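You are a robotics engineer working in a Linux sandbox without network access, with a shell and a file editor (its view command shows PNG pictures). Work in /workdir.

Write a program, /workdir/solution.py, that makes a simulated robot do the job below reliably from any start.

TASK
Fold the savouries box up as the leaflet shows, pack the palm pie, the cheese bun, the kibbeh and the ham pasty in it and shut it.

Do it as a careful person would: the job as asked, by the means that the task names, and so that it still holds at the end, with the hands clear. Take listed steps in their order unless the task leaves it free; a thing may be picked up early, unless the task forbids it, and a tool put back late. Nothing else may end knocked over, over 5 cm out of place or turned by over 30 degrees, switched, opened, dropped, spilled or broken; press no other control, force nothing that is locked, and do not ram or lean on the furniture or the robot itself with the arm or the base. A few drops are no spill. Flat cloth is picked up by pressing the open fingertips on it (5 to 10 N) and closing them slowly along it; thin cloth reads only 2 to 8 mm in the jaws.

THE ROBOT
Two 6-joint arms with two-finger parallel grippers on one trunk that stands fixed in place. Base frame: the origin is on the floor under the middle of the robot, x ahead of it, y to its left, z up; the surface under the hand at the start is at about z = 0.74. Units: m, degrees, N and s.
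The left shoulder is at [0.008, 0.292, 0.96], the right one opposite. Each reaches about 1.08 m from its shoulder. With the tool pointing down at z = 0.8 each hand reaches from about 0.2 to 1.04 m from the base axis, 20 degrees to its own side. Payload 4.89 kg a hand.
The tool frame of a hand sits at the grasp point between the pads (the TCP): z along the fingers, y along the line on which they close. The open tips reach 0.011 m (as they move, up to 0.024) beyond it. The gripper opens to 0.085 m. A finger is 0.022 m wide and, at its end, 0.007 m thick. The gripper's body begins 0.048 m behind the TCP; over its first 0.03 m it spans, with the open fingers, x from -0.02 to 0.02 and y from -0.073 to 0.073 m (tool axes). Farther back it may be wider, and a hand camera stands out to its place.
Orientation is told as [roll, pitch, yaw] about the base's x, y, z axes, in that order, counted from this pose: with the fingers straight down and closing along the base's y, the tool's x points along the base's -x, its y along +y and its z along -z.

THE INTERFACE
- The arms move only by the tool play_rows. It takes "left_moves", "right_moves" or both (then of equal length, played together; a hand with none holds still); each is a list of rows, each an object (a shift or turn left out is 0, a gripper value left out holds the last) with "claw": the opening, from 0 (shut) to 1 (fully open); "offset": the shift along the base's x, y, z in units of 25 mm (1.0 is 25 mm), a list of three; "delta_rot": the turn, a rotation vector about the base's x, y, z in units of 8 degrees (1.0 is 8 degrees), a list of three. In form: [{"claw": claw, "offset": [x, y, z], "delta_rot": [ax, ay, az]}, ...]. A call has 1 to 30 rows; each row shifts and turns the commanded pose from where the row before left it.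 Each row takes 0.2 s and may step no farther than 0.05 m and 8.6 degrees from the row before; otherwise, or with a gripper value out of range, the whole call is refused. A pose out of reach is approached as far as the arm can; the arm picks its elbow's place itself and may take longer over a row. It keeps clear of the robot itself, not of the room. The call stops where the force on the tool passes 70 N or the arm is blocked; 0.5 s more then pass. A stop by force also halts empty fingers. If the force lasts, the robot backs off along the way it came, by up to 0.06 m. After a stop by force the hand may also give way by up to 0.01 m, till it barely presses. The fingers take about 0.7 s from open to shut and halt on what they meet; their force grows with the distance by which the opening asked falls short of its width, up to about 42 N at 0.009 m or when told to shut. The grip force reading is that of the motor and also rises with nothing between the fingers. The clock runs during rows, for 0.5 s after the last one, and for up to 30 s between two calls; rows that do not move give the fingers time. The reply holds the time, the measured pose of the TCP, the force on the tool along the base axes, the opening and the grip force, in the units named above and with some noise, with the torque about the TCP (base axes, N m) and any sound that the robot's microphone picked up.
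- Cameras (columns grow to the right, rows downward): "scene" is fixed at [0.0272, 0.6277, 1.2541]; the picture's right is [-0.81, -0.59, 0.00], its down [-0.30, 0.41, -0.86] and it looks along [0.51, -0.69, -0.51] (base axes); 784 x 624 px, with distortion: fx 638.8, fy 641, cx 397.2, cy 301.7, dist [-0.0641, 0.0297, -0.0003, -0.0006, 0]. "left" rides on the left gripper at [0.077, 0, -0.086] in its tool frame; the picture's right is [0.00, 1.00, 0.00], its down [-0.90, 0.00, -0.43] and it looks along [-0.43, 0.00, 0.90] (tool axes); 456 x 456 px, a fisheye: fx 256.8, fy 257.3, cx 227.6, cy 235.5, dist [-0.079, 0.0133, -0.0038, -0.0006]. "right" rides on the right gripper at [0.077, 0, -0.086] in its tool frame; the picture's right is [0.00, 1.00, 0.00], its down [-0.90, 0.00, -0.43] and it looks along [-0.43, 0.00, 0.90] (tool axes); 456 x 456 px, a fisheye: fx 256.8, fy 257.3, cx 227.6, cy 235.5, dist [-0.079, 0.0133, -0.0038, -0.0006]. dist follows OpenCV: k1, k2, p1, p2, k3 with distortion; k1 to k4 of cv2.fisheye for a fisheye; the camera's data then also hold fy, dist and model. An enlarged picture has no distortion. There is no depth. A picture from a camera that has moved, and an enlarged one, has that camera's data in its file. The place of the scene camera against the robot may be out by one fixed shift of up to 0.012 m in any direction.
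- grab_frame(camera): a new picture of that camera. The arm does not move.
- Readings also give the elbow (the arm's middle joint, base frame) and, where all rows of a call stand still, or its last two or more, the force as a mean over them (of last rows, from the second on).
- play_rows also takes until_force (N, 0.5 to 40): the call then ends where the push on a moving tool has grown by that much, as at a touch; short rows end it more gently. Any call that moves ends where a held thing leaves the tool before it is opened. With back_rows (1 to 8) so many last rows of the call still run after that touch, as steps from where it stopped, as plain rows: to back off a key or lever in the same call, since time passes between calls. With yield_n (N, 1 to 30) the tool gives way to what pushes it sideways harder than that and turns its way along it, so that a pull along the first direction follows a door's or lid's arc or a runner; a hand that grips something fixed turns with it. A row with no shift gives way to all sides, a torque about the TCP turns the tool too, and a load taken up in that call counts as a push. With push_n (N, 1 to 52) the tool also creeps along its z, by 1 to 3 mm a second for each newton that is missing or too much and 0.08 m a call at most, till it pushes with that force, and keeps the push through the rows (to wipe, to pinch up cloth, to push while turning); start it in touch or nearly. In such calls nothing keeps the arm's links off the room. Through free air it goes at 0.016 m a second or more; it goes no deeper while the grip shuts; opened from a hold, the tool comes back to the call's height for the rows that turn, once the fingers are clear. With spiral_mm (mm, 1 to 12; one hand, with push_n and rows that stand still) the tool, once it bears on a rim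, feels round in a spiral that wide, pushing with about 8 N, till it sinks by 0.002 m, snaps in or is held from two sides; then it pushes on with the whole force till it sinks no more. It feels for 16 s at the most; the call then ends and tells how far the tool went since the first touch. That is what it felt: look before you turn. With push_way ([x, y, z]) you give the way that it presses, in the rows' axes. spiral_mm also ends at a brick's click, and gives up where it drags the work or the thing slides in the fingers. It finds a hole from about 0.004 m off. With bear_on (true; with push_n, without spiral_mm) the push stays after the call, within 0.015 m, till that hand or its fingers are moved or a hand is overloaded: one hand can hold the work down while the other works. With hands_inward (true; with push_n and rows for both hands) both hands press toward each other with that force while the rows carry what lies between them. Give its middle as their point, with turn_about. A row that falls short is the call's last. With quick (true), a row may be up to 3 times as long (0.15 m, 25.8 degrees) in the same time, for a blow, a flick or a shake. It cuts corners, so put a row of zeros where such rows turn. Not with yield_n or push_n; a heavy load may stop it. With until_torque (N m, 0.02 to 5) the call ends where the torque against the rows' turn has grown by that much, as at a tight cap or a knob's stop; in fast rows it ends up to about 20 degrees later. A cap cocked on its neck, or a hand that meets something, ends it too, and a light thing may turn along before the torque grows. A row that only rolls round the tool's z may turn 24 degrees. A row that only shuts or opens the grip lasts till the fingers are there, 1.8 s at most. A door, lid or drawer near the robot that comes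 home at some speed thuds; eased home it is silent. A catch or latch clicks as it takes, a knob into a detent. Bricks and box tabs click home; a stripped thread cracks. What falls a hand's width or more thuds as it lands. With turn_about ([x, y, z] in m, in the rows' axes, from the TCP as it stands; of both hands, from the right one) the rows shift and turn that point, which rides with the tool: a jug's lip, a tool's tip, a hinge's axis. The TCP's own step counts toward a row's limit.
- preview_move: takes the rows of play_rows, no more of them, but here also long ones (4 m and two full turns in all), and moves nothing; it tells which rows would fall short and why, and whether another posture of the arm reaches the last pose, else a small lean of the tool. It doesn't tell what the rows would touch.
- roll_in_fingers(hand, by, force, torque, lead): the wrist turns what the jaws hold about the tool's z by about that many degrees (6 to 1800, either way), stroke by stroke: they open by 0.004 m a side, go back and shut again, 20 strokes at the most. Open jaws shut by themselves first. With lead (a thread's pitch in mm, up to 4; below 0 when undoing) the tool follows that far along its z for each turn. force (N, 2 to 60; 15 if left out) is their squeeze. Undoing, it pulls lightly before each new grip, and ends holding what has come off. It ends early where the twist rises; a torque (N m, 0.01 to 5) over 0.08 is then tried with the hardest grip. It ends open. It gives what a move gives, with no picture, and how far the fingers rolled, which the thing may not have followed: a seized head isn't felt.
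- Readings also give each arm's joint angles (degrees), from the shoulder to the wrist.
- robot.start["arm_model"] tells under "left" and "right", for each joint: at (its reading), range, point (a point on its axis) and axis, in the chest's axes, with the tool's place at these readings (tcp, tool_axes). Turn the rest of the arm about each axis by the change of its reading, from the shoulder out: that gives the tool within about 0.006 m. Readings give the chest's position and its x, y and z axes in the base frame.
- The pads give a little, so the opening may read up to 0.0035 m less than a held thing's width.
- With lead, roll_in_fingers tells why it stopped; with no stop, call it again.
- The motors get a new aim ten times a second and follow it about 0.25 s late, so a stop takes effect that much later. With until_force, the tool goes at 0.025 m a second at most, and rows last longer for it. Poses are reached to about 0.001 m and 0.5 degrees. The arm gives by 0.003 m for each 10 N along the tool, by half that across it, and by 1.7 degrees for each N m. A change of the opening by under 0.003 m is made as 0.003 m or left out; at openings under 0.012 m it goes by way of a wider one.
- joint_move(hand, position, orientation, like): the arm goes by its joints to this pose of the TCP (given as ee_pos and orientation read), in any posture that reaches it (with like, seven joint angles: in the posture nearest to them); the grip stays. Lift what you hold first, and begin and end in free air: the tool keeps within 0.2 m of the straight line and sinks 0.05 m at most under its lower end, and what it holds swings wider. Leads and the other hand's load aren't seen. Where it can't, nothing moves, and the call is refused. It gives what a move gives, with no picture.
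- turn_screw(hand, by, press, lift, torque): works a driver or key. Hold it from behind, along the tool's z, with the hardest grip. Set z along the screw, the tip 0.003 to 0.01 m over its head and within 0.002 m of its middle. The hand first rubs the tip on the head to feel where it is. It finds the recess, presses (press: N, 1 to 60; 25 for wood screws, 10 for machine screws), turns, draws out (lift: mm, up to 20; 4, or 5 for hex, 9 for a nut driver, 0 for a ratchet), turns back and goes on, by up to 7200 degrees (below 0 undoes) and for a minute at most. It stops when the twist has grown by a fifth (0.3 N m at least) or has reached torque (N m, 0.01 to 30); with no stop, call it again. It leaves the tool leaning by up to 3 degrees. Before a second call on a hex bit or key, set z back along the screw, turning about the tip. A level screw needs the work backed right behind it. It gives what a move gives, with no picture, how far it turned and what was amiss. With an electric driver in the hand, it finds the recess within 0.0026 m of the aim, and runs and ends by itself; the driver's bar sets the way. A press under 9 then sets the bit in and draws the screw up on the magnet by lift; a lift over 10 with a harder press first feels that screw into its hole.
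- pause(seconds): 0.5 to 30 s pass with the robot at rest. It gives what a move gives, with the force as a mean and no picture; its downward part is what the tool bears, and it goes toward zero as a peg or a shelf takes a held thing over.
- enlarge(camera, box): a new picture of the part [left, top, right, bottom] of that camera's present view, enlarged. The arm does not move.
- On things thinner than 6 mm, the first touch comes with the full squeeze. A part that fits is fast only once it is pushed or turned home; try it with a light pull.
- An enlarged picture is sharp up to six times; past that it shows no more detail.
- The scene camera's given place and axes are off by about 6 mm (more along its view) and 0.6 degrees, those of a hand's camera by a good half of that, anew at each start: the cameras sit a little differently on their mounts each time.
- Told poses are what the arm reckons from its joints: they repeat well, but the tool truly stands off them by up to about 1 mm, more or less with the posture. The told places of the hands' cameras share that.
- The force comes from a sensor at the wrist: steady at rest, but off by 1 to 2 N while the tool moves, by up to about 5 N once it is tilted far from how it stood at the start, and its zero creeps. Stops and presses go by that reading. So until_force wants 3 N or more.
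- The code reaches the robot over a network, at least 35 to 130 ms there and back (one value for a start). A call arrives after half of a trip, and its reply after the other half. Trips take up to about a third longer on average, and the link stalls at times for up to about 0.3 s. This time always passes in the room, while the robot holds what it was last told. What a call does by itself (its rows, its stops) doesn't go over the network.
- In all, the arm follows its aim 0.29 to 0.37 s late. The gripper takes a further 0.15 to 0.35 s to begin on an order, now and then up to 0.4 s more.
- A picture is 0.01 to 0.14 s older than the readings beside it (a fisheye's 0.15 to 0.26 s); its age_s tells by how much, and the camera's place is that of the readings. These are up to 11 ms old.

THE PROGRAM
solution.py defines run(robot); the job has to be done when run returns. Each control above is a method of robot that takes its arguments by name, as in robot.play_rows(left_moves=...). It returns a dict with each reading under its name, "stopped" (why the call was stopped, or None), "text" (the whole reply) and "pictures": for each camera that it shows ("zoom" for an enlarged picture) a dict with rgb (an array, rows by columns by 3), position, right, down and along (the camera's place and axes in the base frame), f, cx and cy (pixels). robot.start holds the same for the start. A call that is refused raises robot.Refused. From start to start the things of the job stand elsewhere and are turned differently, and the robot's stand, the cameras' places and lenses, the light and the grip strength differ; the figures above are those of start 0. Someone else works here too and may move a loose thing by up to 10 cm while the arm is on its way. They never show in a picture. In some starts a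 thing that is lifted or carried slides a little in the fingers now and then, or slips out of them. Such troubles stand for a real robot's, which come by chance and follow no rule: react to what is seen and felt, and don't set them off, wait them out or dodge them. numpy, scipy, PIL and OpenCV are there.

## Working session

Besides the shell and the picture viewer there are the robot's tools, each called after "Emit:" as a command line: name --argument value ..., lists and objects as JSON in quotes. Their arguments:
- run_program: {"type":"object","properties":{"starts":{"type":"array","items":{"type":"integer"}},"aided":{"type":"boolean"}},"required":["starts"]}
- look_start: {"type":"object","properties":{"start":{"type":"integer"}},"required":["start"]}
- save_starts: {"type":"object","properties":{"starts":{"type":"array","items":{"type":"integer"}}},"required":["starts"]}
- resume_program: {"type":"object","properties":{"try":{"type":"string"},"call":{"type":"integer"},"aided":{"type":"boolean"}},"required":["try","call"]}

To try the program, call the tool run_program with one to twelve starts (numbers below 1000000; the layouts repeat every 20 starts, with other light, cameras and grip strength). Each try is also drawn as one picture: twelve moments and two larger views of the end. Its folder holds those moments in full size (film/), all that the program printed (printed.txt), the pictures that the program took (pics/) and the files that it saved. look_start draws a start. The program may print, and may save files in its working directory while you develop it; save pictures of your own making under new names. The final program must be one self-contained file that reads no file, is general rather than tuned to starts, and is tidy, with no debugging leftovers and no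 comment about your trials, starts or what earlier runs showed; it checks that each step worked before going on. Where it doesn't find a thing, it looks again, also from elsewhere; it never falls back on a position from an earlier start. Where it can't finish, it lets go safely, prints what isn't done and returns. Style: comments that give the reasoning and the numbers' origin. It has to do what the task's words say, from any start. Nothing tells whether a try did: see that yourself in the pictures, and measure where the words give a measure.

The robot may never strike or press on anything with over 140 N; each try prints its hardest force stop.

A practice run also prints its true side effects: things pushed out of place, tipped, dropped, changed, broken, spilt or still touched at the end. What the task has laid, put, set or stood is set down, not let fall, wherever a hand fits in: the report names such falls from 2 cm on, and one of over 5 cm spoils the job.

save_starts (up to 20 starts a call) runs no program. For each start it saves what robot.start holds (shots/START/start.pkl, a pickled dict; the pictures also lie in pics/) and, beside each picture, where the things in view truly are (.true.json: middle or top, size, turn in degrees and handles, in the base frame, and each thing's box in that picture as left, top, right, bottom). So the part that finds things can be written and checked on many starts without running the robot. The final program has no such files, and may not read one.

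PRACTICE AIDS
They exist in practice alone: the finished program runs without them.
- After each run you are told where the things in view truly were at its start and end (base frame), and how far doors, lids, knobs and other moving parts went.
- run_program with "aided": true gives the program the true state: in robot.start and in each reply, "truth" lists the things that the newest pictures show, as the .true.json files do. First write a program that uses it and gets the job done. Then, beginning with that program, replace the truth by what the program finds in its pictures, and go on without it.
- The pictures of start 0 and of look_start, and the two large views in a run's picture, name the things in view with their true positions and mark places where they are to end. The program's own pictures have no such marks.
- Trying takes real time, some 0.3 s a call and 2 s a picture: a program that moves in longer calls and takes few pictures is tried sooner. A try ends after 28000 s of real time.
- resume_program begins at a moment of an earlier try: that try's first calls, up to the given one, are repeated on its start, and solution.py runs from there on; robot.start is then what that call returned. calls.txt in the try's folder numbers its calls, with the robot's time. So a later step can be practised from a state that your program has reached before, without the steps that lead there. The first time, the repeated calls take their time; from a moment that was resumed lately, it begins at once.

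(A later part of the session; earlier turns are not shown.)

Emit:
run_program --starts '[30,34,35,36,37,38,45,51,52,44]' --aided true

```text
start 30: the program ran to its end; ended at 664 s after 375 calls; force stops 0; side effects: pp pasty was dropped, not set down; ham pasty was let fall 7 cm into its place; picture: runs/056_start30/film.png
truly, at the start (base frame, m): savouries box middle [0.465, 0.171, 0.741], turned 17.0 degrees; palm pie middle [0.348, -0.313, 0.758], turned -56.0 degrees; savouries box inside top [0.465, 0.173, 0.743], turned 17.0 degrees; cheese bun middle [0.395, -0.382, 0.758], turned -56.0 degrees; kibbeh middle [0.417, -0.266, 0.758], turned 24.0 degrees; ham pasty middle [0.464, -0.334, 0.755], turned 44.0 degrees; savouries box right front ear middle [0.6, 0.101, 0.741], turned to -0.0 degrees (shut 90.0, open 0.0); savouries box front wall middle [0.497, 0.068, 0.741], turned to -0.0 degrees (shut 90.0, open 0.0); savouries box leaflet middle [0.767, 0.099, 0.873], turned -96.0 degrees; savouries box right side middle [0.569, 0.203, 0.741], turned to -0.0 degrees (shut 90.0, open 0.0); savouries box wall top middle [0.506, 0.039, 0.741], turned to -0.0 degrees (shut 90.0, open 0.0); savouries box inner wall middle [0.515, 0.011, 0.741], turned to -0.0 degrees (shut 90.0, open 0.0); savouries box left front ear middle [0.394, 0.037, 0.741], turned to -0.0 degrees (shut 90.0, open 0.0); savouries box right back ear middle [0.537, 0.306, 0.741], turned to 0.0 degrees (shut 90.0, open 0.0); savouries box left side middle [0.362, 0.139, 0.741], turned to -0.0 degrees (shut 90.0, open 0.0); savouries box back wall middle [0.433, 0.275, 0.741], turned to -0.0 degrees (shut 90.0, open 0.0)
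truly, at the end (base frame, m): savouries box wall top middle [0.436, 0.012, 0.795], turned to 81.8 degrees (shut 90.0, open 0.0); savouries box front wall middle [0.435, 0.008, 0.768], turned to 89.5 degrees (shut 90.0, open 0.0); savouries box lid flap middle [0.438, 0.02, 0.772], turned to 87.1 degrees (shut 90.0, open 0.0); savouries box inner wall middle [0.437, 0.015, 0.769], turned to 97.3 degrees (shut 90.0, open 0.0); savouries box lid middle [0.457, 0.095, 0.794], turned to 92.7 degrees (shut 90.0, open 0.0); savouries box left lid wing middle [0.386, 0.109, 0.774], turned to 102.3 degrees (shut 90.0, open 0.0); savouries box left side middle [0.376, 0.108, 0.768], turned to 89.3 degrees (shut 90.0, open 0.0); savouries box right side middle [0.534, 0.068, 0.768], turned to 89.3 degrees (shut 90.0, open 0.0); savouries box back wall middle [0.475, 0.168, 0.768], turned to 87.7 degrees (shut 90.0, open 0.0); savouries box left back ear middle [0.423, 0.177, 0.768], turned to 89.7 degrees (shut 90.0, open 0.0); small baking tray middle [0.406, -0.324, 0.744], turned -56.0 degrees; savouries box leaflet middle [0.767, 0.099, 0.873], turned -96.0 degrees
truly, parts that move: savouries box right front ear turns from 90 (shut) to 0 (open) degrees: -0 at the start, -0.6 to 157.5 on the way, 89.6 at the end; savouries box front wall turns from 90 (shut) to 0 (open) degrees: -0 at the start, -0 to 122.5 on the way, 89.5 at the end; savouries box right side turns from 90 (shut) to 0 (open) degrees: -0 at the start, -0 to 108.9 on the way, 89.3 at the end; savouries box wall top turns from 90 (shut) to 0 (open) degrees: -0 at the start, -0 to 81.9 on the way, 81.8 at the end; savouries box inner wall turns from 90 (shut) to 0 (open) degrees: -0 at the start, -0 to 117.9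 on the way, 97.3 at the end; savouries box left front ear turns from 90 (shut) to 0 (open) degrees: -0 at the start, -0.5 to 157.5 on the way, 89.6 at the end; savouries box right back ear turns from 90 (shut) to 0 (open) degrees: 0 at the start, -0.6 to 110 on the way, 89.7 at the end; savouries box left side turns from 90 (shut) to 0 (open) degrees: -0 at the start, -0 to 107.6 on the way, 89.3 at the end
pack the ham pasty: a move fell short (stopped in row 2 (right hand): the held thing left the tool; the commanded pose is now the measured one)
The box is folded, packed and shut.

start 34: the program ran to its end; ended at 660 s after 359 calls; force stops 0; side effects: none; picture: runs/056_start34/film.png
truly, at the start (base frame, m): savouries box middle [0.506, 0.127, 0.741], turned 35.0 degrees; palm pie middle [0.519, -0.22, 0.758], turned 133.0 degrees; savouries box inside top [0.505, 0.129, 0.743], turned 35.0 degrees; cheese bun middle [0.462, -0.158, 0.758], turned 133.0 degrees; kibbeh middle [0.457, -0.277, 0.758], turned -147.0 degrees; ham pasty middle [0.4, -0.216, 0.755], turned -127.0 degrees; small baking tray middle [0.459, -0.218, 0.744], turned 133.0 degrees; savouries box right side middle [0.594, 0.19, 0.741], turned to -0.0 degrees (shut 90.0, open 0.0); savouries box back wall middle [0.443, 0.216, 0.741], turned to -0.0 degrees (shut 90.0, open 0.0); savouries box right back ear middle [0.532, 0.277, 0.741], turned to 0.0 degrees (shut 90.0, open 0.0); savouries box front wall middle [0.569, 0.039, 0.741], turned to -0.0 degrees (shut 90.0, open 0.0); savouries box right front ear middle [0.656, 0.102, 0.741], turned to -0.0 degrees (shut 90.0, open 0.0); savouries box left side middle [0.418, 0.065, 0.741], turned to -0.0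 degrees (shut 90.0, open 0.0); savouries box left back ear middle [0.356, 0.153, 0.741], turned to 0.0 degrees (shut 90.0, open 0.0); savouries box wall top middle [0.586, 0.014, 0.741], turned to -0.0 degrees (shut 90.0, open 0.0); savouries box lid middle [0.384, 0.3, 0.741], turned to 0.0 degrees (shut 90.0, open 0.0)
truly, at the end (base frame, m): savouries box middle [0.473, 0.147, 0.741], turned -9.0 degrees; savouries box wall top middle [0.46, 0.07, 0.795], turned to 83.8 degrees (shut 90.0, open 0.0); savouries box front wall middle [0.46, 0.067, 0.768], turned to 89.5 degrees (shut 90.0, open 0.0); savouries box lid flap middle [0.462, 0.078, 0.772], turned to 87.2 degrees (shut 90.0, open 0.0); savouries box inner wall middle [0.461, 0.074, 0.769], turned to 95.4 degrees (shut 90.0, open 0.0); savouries box lid middle [0.475, 0.154, 0.794], turned to 92.5 degrees (shut 90.0, open 0.0); savouries box left lid wing middle [0.4, 0.163, 0.774], turned to 96.8 degrees (shut 90.0, open 0.0); savouries box left side middle [0.393, 0.161, 0.768], turned to 89.3 degrees (shut 90.0, open 0.0); savouries box right side middle [0.554, 0.134, 0.768], turned to 89.3 degrees (shut 90.0, open 0.0); savouries box back wall middle [0.487, 0.229, 0.768], turned to 87.7 degrees (shut 90.0, open 0.0); savouries box left back ear middle [0.435, 0.233, 0.768], turned to 89.6 degrees (shut 90.0, open 0.0); small baking tray middle [0.459, -0.218, 0.744], turned 133.0 degrees; savouries box leaflet middle [0.86, 0.18, 0.873], turned -89.0 degrees
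truly, parts that move: savouries box right side turns from 90 (shut) to 0 (open) degrees: -0 at the start, -0 to 111 on the way, 89.3 at the end; savouries box back wall turns from 90 (shut) to 0 (open) degrees: -0 at the start, -1.1 to 90.5 on the way, 87.7 at the end; savouries box right back ear turns from 90 (shut) to 0 (open) degrees: 0 at the start, -0.6 to 113.2 on the way, 89.6 at the end; savouries box front wall turns from 90 (shut) to 0 (open) degrees: -0 at the start, -0 to 120.9 on the way, 89.5 at the end; savouries box right front ear turns from 90 (shut) to 0 (open) degrees: -0 at the start, -0.6 to 157.3 on the way, 89.6 at the end; savouries box left side turns from 90 (shut) to 0 (open) degrees: -0 at the start, -0 to 109.2 on the way, 89.3 at the end; savouries box left back ear turns from 90 (shut) to 0 (open) degrees: 0 at the start, -0.6 to 90 on the way, 89.6 at the end; savouries box wall top turns from 90 (shut) to 0 (open) degrees: -0 at the start, -0 to 84.2 on the way, 83.8 at the end
The box is folded, packed and shut.

start 35: the program ran to its end; ended at 623 s after 347 calls; force stops 0; side effects: none; picture: runs/056_start35/film.png
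truly, at the start (base frame, m): savouries box middle [0.474, 0.21, 0.741], turned 20.0 degrees; palm pie middle [0.648, -0.087, 0.758], turned 159.0 degrees; savouries box inside top [0.474, 0.211, 0.743], turned 20.0 degrees; cheese bun middle [0.57, -0.058, 0.758], turned 159.0 degrees; kibbeh middle [0.619, -0.166, 0.758], turned -121.0 degrees; ham pasty middle [0.541, -0.137, 0.755], turned -101.0 degrees; savouries box leaflet middle [0.805, 0.365, 0.873], turned -107.0 degrees; savouries box right side middle [0.576, 0.246, 0.741], turned to -0.0 degrees (shut 90.0, open 0.0); savouries box right back ear middle [0.54, 0.347, 0.741], turned to 0.0 degrees (shut 90.0, open 0.0); savouries box right front ear middle [0.612, 0.145, 0.741], turned to -0.0 degrees (shut 90.0, open 0.0); small baking tray middle [0.594, -0.112, 0.744], turned 159.0 degrees; savouries box back wall middle [0.438, 0.312, 0.741], turned to -0.0 degrees (shut 90.0, open 0.0); savouries box front wall middle [0.51, 0.108, 0.741], turned to -0.0 degrees (shut 90.0, open 0.0); savouries box right lid wing middle [0.494, 0.445, 0.741], turned to 0.0 degrees (shut 90.0, open 0.0); savouries box wall top middle [0.52, 0.08, 0.741], turned to -0.0 degrees (shut 90.0, open 0.0); savouries box inner wall middle [0.53, 0.052, 0.741], turned to -0.0 degrees (shut 90.0, open 0.0)
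truly, at the end (base frame, m): savouries box wall top middle [0.488, 0.128, 0.795], turned to 83.6 degrees (shut 90.0, open 0.0); savouries box front wall middle [0.487, 0.125, 0.768], turned to 89.5 degrees (shut 90.0, open 0.0); savouries box lid flap middle [0.488, 0.136, 0.772], turned to 87.3 degrees (shut 90.0, open 0.0); savouries box inner wall middle [0.488, 0.132, 0.769], turned to 95.6 degrees (shut 90.0, open 0.0); savouries box lid middle [0.494, 0.214, 0.794], turned to 92.4 degrees (shut 90.0, open 0.0); savouries box left lid wing middle [0.42, 0.216, 0.774], turned to 96.8 degrees (shut 90.0, open 0.0); savouries box left side middle [0.412, 0.213, 0.768], turned to 89.3 degrees (shut 90.0, open 0.0); savouries box right side middle [0.575, 0.2, 0.768], turned to 89.3 degrees (shut 90.0, open 0.0); savouries box back wall middle [0.5, 0.289, 0.768], turned to 87.7 degrees (shut 90.0, open 0.0); savouries box left back ear middle [0.447, 0.289, 0.768], turned to 89.6 degrees (shut 90.0, open 0.0); small baking tray middle [0.594, -0.112, 0.744], turned 159.0 degrees; savouries box leaflet middle [0.805, 0.365, 0.873], turned -107.0 degrees
truly, parts that move: savouries box right side turns from 90 (shut) to 0 (open) degrees: -0 at the start, -0 to 110.5 on the way, 89.3 at the end; savouries box right back ear turns from 90 (shut) to 0 (open) degrees: 0 at the start, -0.7 to 111.4 on the way, 89.6 at the end; savouries box right front ear turns from 90 (shut) to 0 (open) degrees: -0 at the start, -0.7 to 157.5 on the way, 89.6 at the end; savouries box back wall turns from 90 (shut) to 0 (open) degrees: -0 at the start, -0.5 to 90.5 on the way, 87.7 at the end; savouries box front wall turns from 90 (shut) to 0 (open) degrees: -0 at the start, -0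 to 120.7 on the way, 89.5 at the end; savouries box right lid wing turns from 90 (shut) to 0 (open) degrees: 0 at the start, 0 to 172 on the way, 96.7 at the end; savouries box wall top turns from 90 (shut) to 0 (open) degrees: -0 at the start, -0 to 83.7 on the way, 83.6 at the end; savouries box inner wall turns from 90 (shut) to 0 (open) degrees: -0 at the start, -0 to 115.8 on the way, 95.6 at the end
The box is folded, packed and shut.

start 36: the program ran to its end; ended at 618 s after 347 calls; force stops 0; side effects: pp bun broken; picture: runs/056_start36/film.png
truly, at the start (base frame, m): savouries box middle [0.541, 0.089, 0.741], turned -10.0 degrees; palm pie middle [0.636, -0.38, 0.758], turned 88.0 degrees; savouries box inside top [0.541, 0.09, 0.743], turned -10.0 degrees; cheese bun middle [0.64, -0.296, 0.758], turned 88.0 degrees; kibbeh middle [0.552, -0.376, 0.758], turned 168.0 degrees; ham pasty middle [0.556, -0.293, 0.755], turned -172.0 degrees; small baking tray middle [0.596, -0.336, 0.744], turned 88.0 degrees; savouries box front wall middle [0.523, -0.018, 0.741], turned to -0.0 degrees (shut 90.0, open 0.0); savouries box wall top middle [0.518, -0.048, 0.741], turned to -0.0 degrees (shut 90.0, open 0.0); savouries box right front ear middle [0.629, -0.036, 0.741], turned to -0.0 degrees (shut 90.0, open 0.0); savouries box right side middle [0.647, 0.07, 0.741], turned to -0.0 degrees (shut 90.0, open 0.0); savouries box inner wall middle [0.513, -0.077, 0.741], turned to -0.0 degrees (shut 90.0, open 0.0); savouries box left front ear middle [0.416, 0.001, 0.741], turned to -0.0 degrees (shut 90.0, open 0.0); savouries box left side middle [0.434, 0.107, 0.741], turned to -0.0 degrees (shut 90.0, open 0.0); savouries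 box back wall middle [0.559, 0.195, 0.741], turned to -0.0 degrees (shut 90.0, open 0.0); savouries box right back ear middle [0.665, 0.177, 0.741], turned to 0.0 degrees (shut 90.0, open 0.0)
truly, at the end (base frame, m): savouries box wall top middle [0.527, 0.009, 0.795], turned to 85.2 degrees (shut 90.0, open 0.0); savouries box lid flap middle [0.528, 0.017, 0.773], turned to 87.5 degrees (shut 90.0, open 0.0); savouries box front wall middle [0.526, 0.006, 0.768], turned to 89.5 degrees (shut 90.0, open 0.0); savouries box lid middle [0.542, 0.093, 0.795], turned to 92.2 degrees (shut 90.0, open 0.0); savouries box left lid wing middle [0.468, 0.104, 0.774], turned to 96.7 degrees (shut 90.0, open 0.0); savouries box right side middle [0.621, 0.072, 0.768], turned to 89.3 degrees (shut 90.0, open 0.0); savouries box left side middle [0.46, 0.101, 0.768], turned to 89.3 degrees (shut 90.0, open 0.0); savouries box back wall middle [0.556, 0.168, 0.768], turned to 87.6 degrees (shut 90.0, open 0.0); small baking tray middle [0.596, -0.336, 0.744], turned 88.0 degrees; savouries box leaflet middle [0.948, 0.005, 0.873], turned -80.0 degrees
truly, parts that move: savouries box front wall turns from 90 (shut) to 0 (open) degrees: -0 at the start, -0 to 120.9 on the way, 89.5 at the end; savouries box wall top turns from 90 (shut) to 0 (open) degrees: -0 at the start, -0 to 85.3 on the way, 85.2 at the end; savouries box right front ear turns from 90 (shut) to 0 (open) degrees: -0 at the start, -0.6 to 157.4 on the way, 89.6 at the end; savouries box right side turns from 90 (shut) to 0 (open) degrees: -0 at the start, -0 to 109.6 on the way, 89.3 at the end; savouries box inner wall turns from 90 (shut) to 0 (open) degrees: -0 at the start, -0 to 115.3 on the way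, 94 at the end; savouries box left front ear turns from 90 (shut) to 0 (open) degrees: -0 at the start, -0.7 to 157.3 on the way, 89.6 at the end; savouries box left side turns from 90 (shut) to 0 (open) degrees: -0 at the start, -0 to 108.7 on the way, 89.3 at the end; savouries box back wall turns from 90 (shut) to 0 (open) degrees: -0 at the start, -0.2 to 90.5 on the way, 87.6 at the end
The box is folded, packed and shut.

start 37: the program ran to its end; ended at 696 s after 387 calls; force stops 0; side effects: none; picture: runs/056_start37/film.png
truly, at the start (base frame, m): savouries box middle [0.415, 0.269, 0.741], turned -21.0 degrees; palm pie middle [0.481, -0.072, 0.758], turned -147.0 degrees; savouries box inside top [0.415, 0.271, 0.743], turned -21.0 degrees; cheese bun middle [0.411, -0.117, 0.758], turned -147.0 degrees; kibbeh middle [0.527, -0.142, 0.758], turned -67.0 degrees; ham pasty middle [0.457, -0.187, 0.755], turned -47.0 degrees; small baking tray middle [0.469, -0.13, 0.744], turned -147.0 degrees; savouries box right side middle [0.516, 0.231, 0.741], turned to -0.0 degrees (shut 90.0, open 0.0); savouries box right back ear middle [0.554, 0.331, 0.741], turned to 0.0 degrees (shut 90.0, open 0.0); savouries box right front ear middle [0.478, 0.13, 0.741], turned to -0.0 degrees (shut 90.0, open 0.0); savouries box back wall middle [0.453, 0.37, 0.741], turned to -0.0 degrees (shut 90.0, open 0.0); savouries box front wall middle [0.376, 0.168, 0.741], turned to -0.0 degrees (shut 90.0, open 0.0); savouries box wall top middle [0.366, 0.14, 0.741], turned to -0.0 degrees (shut 90.0, open 0.0); savouries box inner wall middle [0.355, 0.112, 0.741], turned to -0.0 degrees (shut 90.0, open 0.0); savouries box left side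 middle [0.314, 0.307, 0.741], turned to -0.0 degrees (shut 90.0, open 0.0); savouries box leaflet middle [0.819, 0.195, 0.873], turned -97.0 degrees
truly, at the end (base frame, m): savouries box wall top middle [0.545, 0.117, 0.795], turned to 79.5 degrees (shut 90.0, open 0.0); savouries box front wall middle [0.545, 0.113, 0.768], turned to 89.6 degrees (shut 90.0, open 0.0); savouries box lid flap middle [0.545, 0.125, 0.771], turned to 87.0 degrees (shut 90.0, open 0.0); savouries box lid middle [0.546, 0.202, 0.794], turned to 92.8 degrees (shut 90.0, open 0.0); savouries box left lid wing middle [0.471, 0.199, 0.774], turned to 96.8 degrees (shut 90.0, open 0.0); savouries box right side middle [0.627, 0.195, 0.768], turned to 90.3 degrees (shut 90.0, open 0.0); savouries box left side middle [0.465, 0.196, 0.768], turned to 90.6 degrees (shut 90.0, open 0.0); savouries box back wall middle [0.546, 0.278, 0.768], turned to 87.7 degrees (shut 90.0, open 0.0); small baking tray middle [0.469, -0.13, 0.744], turned -147.0 degrees; savouries box leaflet middle [0.819, 0.195, 0.873], turned -97.0 degrees
truly, parts that move: savouries box right side turns from 90 (shut) to 0 (open) degrees: -0 at the start, -0 to 107.2 on the way, 90.3 at the end; savouries box right back ear turns from 90 (shut) to 0 (open) degrees: 0 at the start, -0.7 to 118 on the way, 89.5 at the end; savouries box right front ear turns from 90 (shut) to 0 (open) degrees: -0 at the start, -0.7 to 157.7 on the way, 89.6 at the end; savouries box back wall turns from 90 (shut) to 0 (open) degrees: -0 at the start, -0.1 to 90.5 on the way, 87.7 at the end; savouries box front wall turns from 90 (shut) to 0 (open) degrees: -0 at the start, -0 to 121 on the way, 89.6 at the end; savouries box wall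 top turns from 90 (shut) to 0 (open) degrees: -0 at the start, -0 to 81 on the way, 79.5 at the end; savouries box inner wall turns from 90 (shut) to 0 (open) degrees: -0 at the start, -0 to 115.2 on the way, 99.6 at the end; savouries box left side turns from 90 (shut) to 0 (open) degrees: -0 at the start, -0 to 111 on the way, 90.6 at the end
The box is folded, packed and shut.

start 38: the program ran to its end; ended at 384 s after 217 calls; force stops 0; side effects: none; picture: runs/056_start38/film.png
truly, at the start (base frame, m): savouries box middle [0.595, 0.204, 0.741], turned 62.0 degrees; palm pie middle [0.806, -0.083, 0.758], turned -175.0 degrees; savouries box inside top [0.593, 0.204, 0.743], turned 62.0 degrees; cheese bun middle [0.723, -0.09, 0.758], turned -175.0 degrees; kibbeh middle [0.813, -0.167, 0.758], turned -95.0 degrees; ham pasty middle [0.73, -0.174, 0.755], turned -75.0 degrees; small baking tray middle [0.768, -0.129, 0.744], turned -175.0 degrees; savouries box back wall middle [0.5, 0.255, 0.741], turned to -0.0 degrees (shut 90.0, open 0.0); savouries box left side middle [0.543, 0.109, 0.741], turned to -0.0 degrees (shut 90.0, open 0.0); savouries box right side middle [0.646, 0.299, 0.741], turned to -0.0 degrees (shut 90.0, open 0.0); savouries box left back ear middle [0.449, 0.16, 0.741], turned to 0.0 degrees (shut 90.0, open 0.0); savouries box right back ear middle [0.552, 0.35, 0.741], turned to 0.0 degrees (shut 90.0, open 0.0); savouries box front wall middle [0.69, 0.152, 0.741], turned to -0.0 degrees (shut 90.0, open 0.0); savouries box wall top middle [0.716, 0.138, 0.741], turned to 0.0 degrees (shut 90.0, open 0.0); savouries box left front ear middle [0.638, 0.057, 0.741], turned to -0.0 degrees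 (shut 90.0, open 0.0); savouries box lid middle [0.409, 0.304, 0.741], turned to -0.0 degrees (shut 90.0, open 0.0)
truly, at the end (base frame, m): savouries box middle [0.511, 0.139, 0.742], turned -7.0 degrees; palm pie middle [0.806, -0.083, 0.758], turned -175.0 degrees; savouries box inside top [0.511, 0.14, 0.743], turned -7.0 degrees; cheese bun middle [0.723, -0.09, 0.758], turned -175.0 degrees; kibbeh middle [0.813, -0.167, 0.758], turned -95.0 degrees; ham pasty middle [0.73, -0.174, 0.755], turned -75.0 degrees; savouries box left back ear middle [0.46, 0.232, 0.774], turned to 72.3 degrees (shut 90.0, open 0.0); savouries box right back ear middle [0.585, 0.22, 0.775], turned to 68.3 degrees (shut 90.0, open 0.0); savouries box back wall middle [0.523, 0.246, 0.742], turned to 0.0 degrees (shut 90.0, open 0.0); savouries box lid middle [0.535, 0.348, 0.741], turned to -0.0 degrees (shut 90.0, open 0.0); savouries box left side middle [0.423, 0.149, 0.767], turned to 75.0 degrees (shut 90.0, open 0.0); savouries box left lid wing middle [0.439, 0.363, 0.742], turned to 0.0 degrees (shut 90.0, open 0.0); savouries box right side middle [0.6, 0.128, 0.767], turned to 71.6 degrees (shut 90.0, open 0.0); savouries box right lid wing middle [0.632, 0.34, 0.742], turned to 0.0 degrees (shut 90.0, open 0.0); savouries box inner wall middle [0.502, 0.064, 0.805], turned to 46.8 degrees (shut 90.0, open 0.0); savouries box wall top middle [0.499, 0.038, 0.794], turned to 46.9 degrees (shut 90.0, open 0.0)
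truly, parts that move: savouries box back wall turns from 90 (shut) to 0 (open) degrees: -0 at the start, -0 to 0.2 on the way, 0 at the end; savouries box left side turns from 90 (shut) to 0 (open) degrees: -0 at the start, -0 to 109.3 on the way, 75 at the end; savouries box right side turns from 90 (shut) to 0 (open) degrees: -0 at the start, -0 to 109.5 on the way, 71.6 at the end; savouries box left back ear turns from 90 (shut) to 0 (open) degrees: 0 at the start, -0.5 to 92.2 on the way, 72.3 at the end; savouries box right back ear turns from 90 (shut) to 0 (open) degrees: 0 at the start, -0.7 to 109.6 on the way, 68.3 at the end; savouries box front wall turns from 90 (shut) to 0 (open) degrees: -0 at the start, -0 to 123 on the way, 66.9 at the end; savouries box wall top turns from 90 (shut) to 0 (open) degrees: 0 at the start, 0 to 96.7 on the way, 46.9 at the end; savouries box left front ear turns from 90 (shut) to 0 (open) degrees: -0 at the start, -0.5 to 158.6 on the way, 86.5 at the end
lock the front wall: the inner wall did not roll down
lock the front wall: the inner wall did not roll down
lock the front wall: the inner wall did not roll down
lock the front wall: the fingers missed the back ears
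Not done: lock the front wall, crease a wing, crease a wing, crease the flap, raise the lid, pack the palm pie, pack the cheese bun, pack the kibbeh, pack the ham pasty, shut the lid

start 45: the program ran to its end; ended at 673 s after 374 calls; force stops 0; side effects: pp bun broken; picture: runs/056_start45/film.png
truly, at the start (base frame, m): savouries box middle [0.464, 0.3, 0.741], turned 7.0 degrees; palm pie middle [0.504, -0.085, 0.758], turned 132.0 degrees; savouries box inside top [0.464, 0.302, 0.743], turned 7.0 degrees; cheese bun middle [0.449, -0.022, 0.758], turned 132.0 degrees; kibbeh middle [0.441, -0.141, 0.758], turned -148.0 degrees; ham pasty middle [0.386, -0.079, 0.755], turned -128.0 degrees; savouries box right side middle [0.571, 0.313, 0.741], turned to -0.0 degrees (shut 90.0, open 0.0); savouries box right back ear middle [0.558, 0.42, 0.741], turned to 0.0 degrees (shut 90.0, open 0.0); small baking tray middle [0.445, -0.082, 0.744], turned 132.0 degrees; savouries box back wall middle [0.451, 0.407, 0.741], turned to -0.0 degrees (shut 90.0, open 0.0); savouries box right front ear middle [0.585, 0.207, 0.741], turned to -0.0 degrees (shut 90.0, open 0.0); savouries box right lid wing middle [0.534, 0.525, 0.741], turned to 0.0 degrees (shut 90.0, open 0.0); savouries box front wall middle [0.478, 0.193, 0.741], turned to -0.0 degrees (shut 90.0, open 0.0); savouries box lid middle [0.438, 0.51, 0.741], turned to 0.0 degrees (shut 90.0, open 0.0); savouries box wall top middle [0.481, 0.163, 0.741], turned to -0.0 degrees (shut 90.0, open 0.0); savouries box left side middle [0.357, 0.287, 0.741], turned to -0.0 degrees (shut 90.0, open 0.0)
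truly, at the end (base frame, m): savouries box wall top middle [0.502, 0.19, 0.795], turned to 85.4 degrees (shut 90.0, open 0.0); savouries box lid flap middle [0.503, 0.198, 0.773], turned to 87.6 degrees (shut 90.0, open 0.0); savouries box front wall middle [0.501, 0.187, 0.768], turned to 89.5 degrees (shut 90.0, open 0.0); savouries box inner wall middle [0.502, 0.194, 0.769], turned to 93.8 degrees (shut 90.0, open 0.0); savouries box lid middle [0.512, 0.275, 0.795], turned to 92.1 degrees (shut 90.0, open 0.0); savouries box left side middle [0.43, 0.278, 0.768], turned to 90.0 degrees (shut 90.0, open 0.0); savouries box right side middle [0.592, 0.258, 0.768], turned to 89.2 degrees (shut 90.0, open 0.0); savouries box back wall middle [0.521, 0.35, 0.768], turned to 87.6 degrees (shut 90.0, open 0.0); savouries box left back ear middle [0.469, 0.352, 0.768], turned to 89.5 degrees (shut 90.0, open 0.0); small baking tray middle [0.445, -0.081, 0.744], turned 132.0 degrees; savouries box leaflet middle [0.814, 0.15, 0.873], turned -82.0 degrees
truly, parts that move: savouries box right side turns from 90 (shut) to 0 (open) degrees: -0 at the start, -0 to 108.4 on the way, 89.2 at the end; savouries box right back ear turns from 90 (shut) to 0 (open) degrees: 0 at the start, -0.6 to 118.8 on the way, 89.6 at the end; savouries box back wall turns from 90 (shut) to 0 (open) degrees: -0 at the start, -0.2 to 90.5 on the way, 87.6 at the end; savouries box right front ear turns from 90 (shut) to 0 (open) degrees: -0 at the start, -0.6 to 157.8 on the way, 89.6 at the end; savouries box right lid wing turns from 90 (shut) to 0 (open) degrees: 0 at the start, 0 to 170.1 on the way, 95.7 at the end; savouries box front wall turns from 90 (shut) to 0 (open) degrees: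 -0 at the start, -0 to 121.4 on the way, 89.5 at the end; savouries box lid turns from 90 (shut) to 0 (open) degrees: 0 at the start, 0 to 92.1 on the way, 92.1 at the end; savouries box wall top turns from 90 (shut) to 0 (open) degrees: -0 at the start, -0 to 85.5 on the way, 85.4 at the end
The box is folded, packed and shut.

start 51: the program ran to its end; ended at 808 s after 446 calls; force stops 1, the hardest at 75 N; side effects: none; picture: runs/056_start51/film.png
truly, at the start (base frame, m): savouries box middle [0.42, 0.319, 0.741], turned -175.0 degrees; palm pie middle [0.461, -0.141, 0.758], turned -132.0 degrees; savouries box inside top [0.42, 0.317, 0.743], turned -175.0 degrees; cheese bun middle [0.405, -0.203, 0.758], turned -132.0 degrees; kibbeh middle [0.524, -0.197, 0.758], turned -52.0 degrees; ham pasty middle [0.469, -0.259, 0.755], turned -32.0 degrees; savouries box left back ear middle [0.537, 0.222, 0.741], turned to 0.0 degrees (shut 90.0, open 0.0); savouries box left lid wing middle [0.537, 0.114, 0.741], turned to 0.0 degrees (shut 90.0, open 0.0); savouries box leaflet middle [0.724, 0.373, 0.873], turned -87.0 degrees; savouries box back wall middle [0.43, 0.211, 0.741], turned to -0.0 degrees (shut 90.0, open 0.0); savouries box left side middle [0.527, 0.329, 0.741], turned to -0.0 degrees (shut 90.0, open 0.0); savouries box lid middle [0.44, 0.108, 0.741], turned to 0.0 degrees (shut 90.0, open 0.0); small baking tray middle [0.465, -0.201, 0.744], turned -132.0 degrees; savouries box lid flap middle [0.449, 0.01, 0.741], turned to 0.0 degrees (shut 90.0, open 0.0); savouries box left front ear middle [0.517, 0.436, 0.741], turned to -0.0 degrees (shut 90.0, open 0.0); savouries box right lid wing middle [0.343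, 0.096, 0.741], turned to 0.0 degrees (shut 90.0, open 0.0)
truly, at the end (base frame, m): savouries box middle [0.384, 0.22, 0.741], turned 179.0 degrees; palm pie middle [0.412, 0.253, 0.757], turned -116.0 degrees; savouries box inside top [0.384, 0.218, 0.743], turned 179.0 degrees; cheese bun middle [0.42, 0.209, 0.757], turned -103.0 degrees; kibbeh middle [0.344, 0.27, 0.757], turned 10.0 degrees; ham pasty middle [0.327, 0.221, 0.754], turned 76.0 degrees; savouries box wall top middle [0.385, 0.299, 0.795], turned to 86.5 degrees (shut 90.0, open 0.0); savouries box front wall middle [0.385, 0.302, 0.768], turned to 89.5 degrees (shut 90.0, open 0.0); savouries box lid flap middle [0.383, 0.124, 0.937], turned to -83.7 degrees (shut 90.0, open 0.0); savouries box left side middle [0.466, 0.219, 0.768], turned to 89.7 degrees (shut 90.0, open 0.0); savouries box right side middle [0.304, 0.221, 0.768], turned to 91.3 degrees (shut 90.0, open 0.0); savouries box left lid wing middle [0.457, 0.144, 0.854], turned to 101.3 degrees (shut 90.0, open 0.0); savouries box right lid wing middle [0.306, 0.146, 0.853], turned to 89.6 degrees (shut 90.0, open 0.0); savouries box lid middle [0.383, 0.124, 0.856], turned to 56.0 degrees (shut 90.0, open 0.0); savouries box left back ear middle [0.436, 0.14, 0.768], turned to 88.3 degrees (shut 90.0, open 0.0); savouries box right back ear middle [0.332, 0.142, 0.767], turned to 89.5 degrees (shut 90.0, open 0.0)
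truly, parts that move: savouries box left back ear turns from 90 (shut) to 0 (open) degrees: 0 at the start, -0.6 to 111.8 on the way, 88.3 at the end; savouries box left lid wing turns from 90 (shut) to 0 (open) degrees: 0 at the start, 0 to 172 on the way, 101.3 at the end; savouries box back wall turns from 90 (shut) to 0 (open) degrees: -0 at the start, -1.9 to 90.5 on the way, 87.8 at the end; savouries box left side turns from 90 (shut) to 0 (open) degrees: -0 at the start, -0 to 108.6 on the way, 89.7 at the end; savouries box lid turns from 90 (shut) to 0 (open) degrees: 0 at the start, 0 to 95.3 on the way, 56 at the end; savouries box lid flap turns from 90 (shut) to 0 (open) degrees: 0 at the start, -140 to 97.8 on the way, -83.7 at the end; savouries box left front ear turns from 90 (shut) to 0 (open) degrees: -0 at the start, -0.6 to 143.4 on the way, 89.6 at the end; savouries box right lid wing turns from 90 (shut) to 0 (open) degrees: 0 at the start, -0.2 to 171.7 on the way, 89.6 at the end
shut the lid: the lid does not stay shut
shut the lid: a move fell short (stopped in row 9 (left hand): the force on the tool passed its limit at 75 N (the readings are from after the stop); the commanded pose is now the measured one)
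shut the lid: something keeps the lid from going down
shut the lid: something keeps the lid from going down
Not done: shut the lid

start 52: the program ran to its end; ended at 657 s after 365 calls; force stops 0; side effects: none; picture: runs/056_start52/film.png
truly, at the start (base frame, m): savouries box middle [0.53, 0.196, 0.741], turned -28.0 degrees; palm pie middle [0.589, -0.166, 0.758], turned 59.0 degrees; savouries box inside top [0.531, 0.197, 0.743], turned -28.0 degrees; cheese bun middle [0.633, -0.095, 0.758], turned 59.0 degrees; kibbeh middle [0.517, -0.122, 0.758], turned 139.0 degrees; ham pasty middle [0.56, -0.051, 0.755], turned 159.0 degrees; savouries box back wall middle [0.581, 0.291, 0.741], turned to -0.0 degrees (shut 90.0, open 0.0); savouries box lid middle [0.629, 0.383, 0.741], turned to 0.0 degrees (shut 90.0, open 0.0); savouries box right back ear middle [0.676, 0.24, 0.741], turned to 0.0 degrees (shut 90.0, open 0.0); savouries box right lid wing middle [0.717, 0.34, 0.741], turned to 0.0 degrees (shut 90.0, open 0.0); savouries box left back ear middle [0.485, 0.341, 0.741], turned to 0.0 degrees (shut 90.0, open 0.0); savouries box left lid wing middle [0.545, 0.431, 0.741], turned to 0.0 degrees (shut 90.0, open 0.0); savouries box lid flap middle [0.675, 0.469, 0.741], turned to 0.0 degrees (shut 90.0, open 0.0); savouries box right side middle [0.626, 0.145, 0.741], turned to -0.0 degrees (shut 90.0, open 0.0); savouries box left side middle [0.435, 0.246, 0.741], turned to -0.0 degrees (shut 90.0, open 0.0); small baking tray middle [0.575, -0.108, 0.744], turned 59.0 degrees
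truly, at the end (base frame, m): savouries box middle [0.493, 0.226, 0.741], turned -4.0 degrees; savouries box wall top middle [0.488, 0.147, 0.794], turned to 91.9 degrees (shut 90.0, open 0.0); savouries box front wall middle [0.488, 0.144, 0.768], turned to 89.5 degrees (shut 90.0, open 0.0); savouries box lid flap middle [0.489, 0.156, 0.771], turned to 86.8 degrees (shut 90.0, open 0.0); savouries box inner wall middle [0.488, 0.151, 0.768], turned to 87.3 degrees (shut 90.0, open 0.0); savouries box lid middle [0.494, 0.233, 0.794], turned to 93.0 degrees (shut 90.0, open 0.0); savouries box left lid wing middle [0.419, 0.235, 0.773], turned to 96.6 degrees (shut 90.0, open 0.0); savouries box left side middle [0.412, 0.231, 0.768], turned to 89.5 degrees (shut 90.0, open 0.0); savouries box right side middle [0.575, 0.22, 0.768], turned to 89.5 degrees (shut 90.0, open 0.0); savouries box back wall middle [0.499, 0.308, 0.768], turned to 87.7 degrees (shut 90.0, open 0.0); savouries box left back ear middle [0.446, 0.308, 0.768], turned to 89.5 degrees (shut 90.0, open 0.0); small baking tray middle [0.575, -0.108, 0.744], turned 59.0 degrees
truly, parts that move: savouries box back wall turns from 90 (shut) to 0 (open) degrees: -0 at the start, -0.8 to 90.5 on the way, 87.7 at the end; savouries box lid turns from 90 (shut) to 0 (open) degrees: 0 at the start, 0 to 93 on the way, 93 at the end; savouries box right back ear turns from 90 (shut) to 0 (open) degrees: 0 at the start, -0.6 to 110.5 on the way, 89.5 at the end; savouries box right lid wing turns from 90 (shut) to 0 (open) degrees: 0 at the start, 0 to 172 on the way, 96.5 at the end; savouries box left back ear turns from 90 (shut) to 0 (open) degrees: 0 at the start, -0.9 to 90 on the way, 89.5 at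 the end; savouries box left lid wing turns from 90 (shut) to 0 (open) degrees: 0 at the start, 0 to 172 on the way, 96.6 at the end; savouries box lid flap turns from 90 (shut) to 0 (open) degrees: 0 at the start, 0 to 99.7 on the way, 86.8 at the end; savouries box right side turns from 90 (shut) to 0 (open) degrees: -0 at the start, -0 to 109.3 on the way, 89.5 at the end
The box is folded, packed and shut.

start 44: the program ran to its end; ended at 693 s after 399 calls; force stops 0; side effects: none; picture: runs/056_start44/film.png
truly, at the start (base frame, m): savouries box middle [0.436, 0.199, 0.741], turned 41.0 degrees; palm pie middle [0.561, -0.249, 0.758], turned 88.0 degrees; savouries box inside top [0.434, 0.2, 0.743], turned 41.0 degrees; cheese bun middle [0.565, -0.165, 0.758], turned 88.0 degrees; kibbeh middle [0.477, -0.245, 0.758], turned 168.0 degrees; ham pasty middle [0.48, -0.162, 0.755], turned -172.0 degrees; savouries box leaflet middle [0.766, 0.234, 0.873], turned -73.0 degrees; savouries box right front ear middle [0.588, 0.189, 0.741], turned to -0.0 degrees (shut 90.0, open 0.0); savouries box right side middle [0.517, 0.27, 0.741], turned to -0.0 degrees (shut 90.0, open 0.0); small baking tray middle [0.52, -0.205, 0.744], turned 88.0 degrees; savouries box right back ear middle [0.446, 0.351, 0.741], turned to 0.0 degrees (shut 90.0, open 0.0); savouries box front wall middle [0.507, 0.117, 0.741], turned to -0.0 degrees (shut 90.0, open 0.0); savouries box wall top middle [0.526, 0.094, 0.741], turned to -0.0 degrees (shut 90.0, open 0.0); savouries box inner wall middle [0.546, 0.072, 0.741], turned to -0.0 degrees (shut 90.0, open 0.0); savouries box back wall middle [0.364, 0.28, 0.741], turned to -0.0 degrees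 (shut 90.0, open 0.0)
truly, at the end (base frame, m): savouries box middle [0.441, 0.119, 0.741], turned 0.0 degrees; savouries box wall top middle [0.441, 0.04, 0.795], turned to 88.7 degrees (shut 90.0, open 0.0); savouries box front wall middle [0.441, 0.037, 0.768], turned to 89.5 degrees (shut 90.0, open 0.0); savouries box lid flap middle [0.441, 0.049, 0.772], turned to 87.1 degrees (shut 90.0, open 0.0); savouries box lid middle [0.441, 0.126, 0.794], turned to 92.7 degrees (shut 90.0, open 0.0); savouries box right side middle [0.523, 0.119, 0.768], turned to 89.3 degrees (shut 90.0, open 0.0); savouries box left side middle [0.359, 0.119, 0.768], turned to 89.6 degrees (shut 90.0, open 0.0); savouries box back wall middle [0.441, 0.202, 0.768], turned to 87.7 degrees (shut 90.0, open 0.0); savouries box left back ear middle [0.389, 0.198, 0.768], turned to 89.5 degrees (shut 90.0, open 0.0); small baking tray middle [0.52, -0.205, 0.744], turned 88.0 degrees; savouries box leaflet middle [0.766, 0.234, 0.873], turned -73.0 degrees
truly, parts that move: savouries box right front ear turns from 90 (shut) to 0 (open) degrees: -0 at the start, -0.4 to 157.6 on the way, 89.6 at the end; savouries box right side turns from 90 (shut) to 0 (open) degrees: -0 at the start, -0 to 111.2 on the way, 89.3 at the end; savouries box right back ear turns from 90 (shut) to 0 (open) degrees: 0 at the start, -0.4 to 110.2 on the way, 89.5 at the end; savouries box front wall turns from 90 (shut) to 0 (open) degrees: -0 at the start, -0 to 122.4 on the way, 89.5 at the end; savouries box wall top turns from 90 (shut) to 0 (open) degrees: -0 at the start, -0 to 90 on the way, 88.7 at the end; savouries box inner wall turns from 90 (shut) to 0 (open) degrees: -0 at the start,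 -0 to 116.9 on the way, 90.5 at the end; savouries box back wall turns from 90 (shut) to 0 (open) degrees: -0 at the start, -1.2 to 90.5 on the way, 87.7 at the end; savouries box left front ear turns from 90 (shut) to 0 (open) degrees: -0 at the start, -1.7 to 157.8 on the way, 89.6 at the end
The box is folded, packed and shut.
```

```bash
cd /workdir; ./sm 056; for s in 36 45 34; do echo "--- $s"; sed -n '/DONE 9 /,/DONE 10 /p' runs/056_start$s/log.txt | cut -c1-150; done
```

```text
30: 0@34 1@42 (450 90 -15) 2@80 3@105 4@141 5@167 6@175 7@182 8@213 9@247 10@280 11@308 <pack the ham pasty: a move fell short (stopped in row 2 (right hand): the held thing left the tool; the comman> 12@347 13@375 <The box is folded, packed and shut.> 
34: 0@34 (470 150 -10) 1@68 2@80 3@105 4@139 5@159 6@167 7@174 8@205 9@237 10@269 11@300 12@331 13@359 <The box is folded, packed and shut.> 
35: 0@34 1@42 (490 210 -5) 2@79 3@104 4@138 5@158 6@166 7@173 8@204 9@230 10@263 11@291 12@319 13@347 <The box is folded, packed and shut.> 
36: 0@34 1@42 2@54 3@79 4@113 5@133 6@141 7@148 8@179 9@216 10@265 11@293 12@319 13@347 <The box is folded, packed and shut.> 
37: 0@34 (550 210 -5) 1@68 2@80 3@105 4@142 5@162 (540 195 0) 6@195 7@202 8@233 9@263 10@293 11@323 12@359 13@387 <The box is folded, packed and shut.> 
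38: 0@34 (520 165 -10) 1@68 2@80 3@105 <lock the front wall: the inner wall did not roll down> <lock the front wall: the inner wall did not roll down> <lock the front wall: the inner wall did not roll down> <lock the front wall: the fingers missed the back ears> <Not done: lock the front wall, crease a wing, crease a wing, crease the flap, raise the lid, pack the palm pie> 
44: 0@34 (440 120 -15) 1@68 2@80 3@105 4@139 5@159 (440 120 0) 6@192 7@199 8@230 9@268 10@309 11@341 12@371 13@399 <The box is folded, packed and shut.> 
45: 0@36 (510 270 -5) 1@69 2@81 3@106 4@141 5@167 6@175 7@182 8@213 9@247 10@286 11@316 12@346 13@374 <The box is folded, packed and shut.> 
51: 0@34 (430 195 -205) 1@42 2@54 (400 120 -215) (400 120 -215) 3@92 (409 132 -215) 4@120 (380 270 -180) 5@159 6@167 7@174 8@205 9@238 10@273 11@304 12@333 <shut the lid: the lid does not stay shut> <shut the lid: a move fell short (stopped in row 9 (left hand): the force on the tool passed its limit at 75 N > <shut the lid: something keeps the lid from going down> <shut the lid: something keeps the lid from going down> <Not done: shut the lid> 
52: 0@34 (490 225 -5) 1@67 2@79 3@104 4@138 5@158 6@166 7@173 8@204 9@237 10@274 11@302 12@330 13@365 <The box is folded, packed and shut.> 
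--- 36
== DONE 9 pack the palm pie at call 216, 415s
#217 418s park:1252<pack L(-0 260 255)w85 R(-1 -271 254)w84  
#218 421s find:1498<pack R(148 -404 139)w84  
  food#220 cheese bun foot 3.0 (640 -295 -162) err(-0.3 0.9 0.0) true in box(166 -360 18) tilt 0
#221 425s pick:1542<pack R(165 -360 61)w56  
  food#223 cheese bun foot 4 (639 -295 55) err(-0.8 0.9 0.0) true in box(166 -360 18) tilt 0
#224 428s pick:1554<pack R(165 -360 12)w56  
#225 430s close_gently:1527<pick R(165 -360 10)w43g1.7  
#227 433s close_gently:1527<pick R(165 -360 10)w42g0.7  
#229 436s close_gently:1527<pick R(164 -360 10)w42g0.9  
#231 439s close_gently:1527<pick R(165 -360 9)w42g2.3  
   ! 233 stopped in row 5 (right hand): the held thing left the tool; the commanded pose is now the measured one
#234 445s close_gently:1527<pick R(165 -359 9)w43g8.0  
   ! 236 stopped in row 5 (right hand): the held thing left the tool; the commanded pose is now the measured one
#237 449s close_gently:1527<pick R(164 -359 9)w40g2.3  
#239 452s close_gently:1527<pick R(165 -359 9)w39g1.9  
   ! 241 stopped in row 5 (right hand): the held thing left the tool; the commanded pose is now the measured one
#242 458s close_gently:1527<pick R(165 -359 8)w39g1.4  
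#244 462s close_gently:1527<pick R(165 -359 10)w47  
#246 464s close_gently:1527<pick R(165 -359 9)w39g1.5  
#248 467s close_gently:1527<pick R(165 -359 9)w39g2.2  
#250 470s close_gently:1527<pick R(165 -359 9)w38g1.7  
#252 473s close_gently:1527<pick R(165 -359 9)w37g2.2  
#254 481s pack:1614 R(25 35 74)w37g2.2  
  see#258  [e487 d0.2 b0.000] err(-0.2 -0.1 -0.4)  0.3s 
  food#258 cheese bun foot 66.77211138524366 (574 121 63) err(0.5 3.9 0.0) true in box(26 35 84) tilt 0
#259 484s set_down:1581<pack R(24 32 37)w37g1.8  
#260 486s set_down:1585<pack R(24 32 9)w37g2.2  
#261 489s set_down:1587<pack R(24 32 119)w50  
  see#265  [e550 d0.2 b0.000] err(0.2 -0.3 -0.4)  0.4s 
  food#265 cheese bun foot 3.0 (571 114 68) err(-1.2 -0.2 0.0) true in box(26 32 17) tilt 0
== DONE 10 pack the cheese bun at call 265, 490s
--- 45
== DONE 9 pack the palm pie at call 247, 470s
#248 473s park:1252<pack L(2 259 254)w85 R(0 -270 252)w85  
#249 476s find:1498<pack R(-6 -353 137)w85  
  food#251 cheese bun foot 3.0 (449 -22 -144) err(-0.5 0.4 0.0) true in box(-28 -297 18) tilt 0
#252 481s pick:1542<pack R(-28 -297 58)w57  
  food#254 cheese bun foot 4 (448 -22 68) err(-0.9 0.4 0.0) true in box(-28 -297 18) tilt 0
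#255 484s pick:1554<pack R(-28 -297 9)w57  
#256 486s close_gently:1527<pick R(-28 -297 7)w45  
#258 490s close_gently:1527<pick R(-28 -297 7)w45g0.7  
   ! 260 stopped in row 5 (right hand): the held thing left the tool; the commanded pose is now the measured one
#261 495s close_gently:1527<pick R(-29 -297 9)w42g1.2  
#263 498s close_gently:1527<pick R(-29 -297 9)w41g2.1  
#265 501s close_gently:1527<pick R(-29 -297 9)w41g1.9  
#267 504s close_gently:1527<pick R(-29 -297 9)w40g1.9  
#269 508s close_gently:1527<pick R(-29 -297 9)w41  
#271 511s close_gently:1527<pick R(-29 -297 9)w39g2.2  
#273 514s close_gently:1527<pick R(-29 -297 8)w38  
#275 521s pack:1614 R(25 35 74)w38g1.0  
  see#279  [e490 d0.2 b0.000] err(1.2 0.8 -0.1) LF=51/47 0.3s 
  food#279 cheese bun foot 66.71641099137031 (544 305 61) err(1.1 4.0 0.0) true in box(27 35 85) tilt 0
#280 525s set_down:1581<pack R(23 30 38)w38g1.3  
#281 527s set_down:1585<pack R(24 30 8)w38g1.6  
#282 530s set_down:1587<pack R(23 30 119)w50  
  see#286  [e553 d0.2 b0.000] err(1.5 0.8 0.0) LF=51/47 0.3s 
  food#286 cheese bun foot 3.0 (540 296 65) err(-0.4 0.4 0.0) true in box(24 30 17) tilt 0
== DONE 10 pack the cheese bun at call 286, 531s
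--- 34
== DONE 9 pack the palm pie at call 237, 457s
#238 460s park:1252<pack L(0 260 254)w85 R(-0 -270 254)w85  
#239 464s find:1498<pack R(62 -369 139)w85  
  food#241 cheese bun foot 3.0 (462 -158 47) err(-0.5 0.5 0.0) true in box(38 -305 18) tilt 0
#242 468s pick:1542<pack R(38 -305 60)w57  
  food#244 cheese bun foot 4 (461 -158 61) err(-1.2 0.2 0.0) true in box(38 -305 18) tilt 0
#245 471s pick:1554<pack R(37 -306 11)w57  
   ! 246 stopped in row 5 (right hand): the held thing left the tool; the commanded pose is now the measured one
#247 475s close_gently:1527<pick R(37 -306 9)w43g1.0  
   ! 249 stopped in row 5 (right hand): the held thing left the tool; the commanded pose is now the measured one
#250 480s close_gently:1527<pick R(37 -306 10)w42g0.8  
#252 483s close_gently:1527<pick R(37 -306 9)w42g1.6  
   ! 254 stopped in row 5 (right hand): the held thing left the tool; the commanded pose is now the measured one
   ! 255 stopped in row 1 (right hand): the held thing left the tool; the commanded pose is now the measured one
#256 490s close_gently:1527<pick R(37 -305 9)w41g2.0  
#258 497s pack:1614 R(26 36 75)w41g1.7  
  see#262  [e441 d0.2 b0.000] err(-0.4 0.7 -0.5) LF=51/45 0.3s 
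  food#262 cheese bun foot 67.38123166977212 (506 185 65) err(0.6 3.8 0.0) true in box(26 36 85) tilt 0
#263 500s set_down:1581<pack R(25 32 38)w41g1.8  
#264 502s set_down:1585<pack R(25 32 9)w41g1.5  
#265 506s set_down:1587<pack R(25 32 119)w50  
  see#269  [e513 d0.2 b0.000] err(-0.2 0.3 -0.4) LF=50/45 0.3s 
  food#269 cheese bun foot 3.0 (502 177 72) err(-1.2 0.0 0.0) true in box(25 32 17) tilt 0
== DONE 10 pack the cheese bun at call 269, 507s
```

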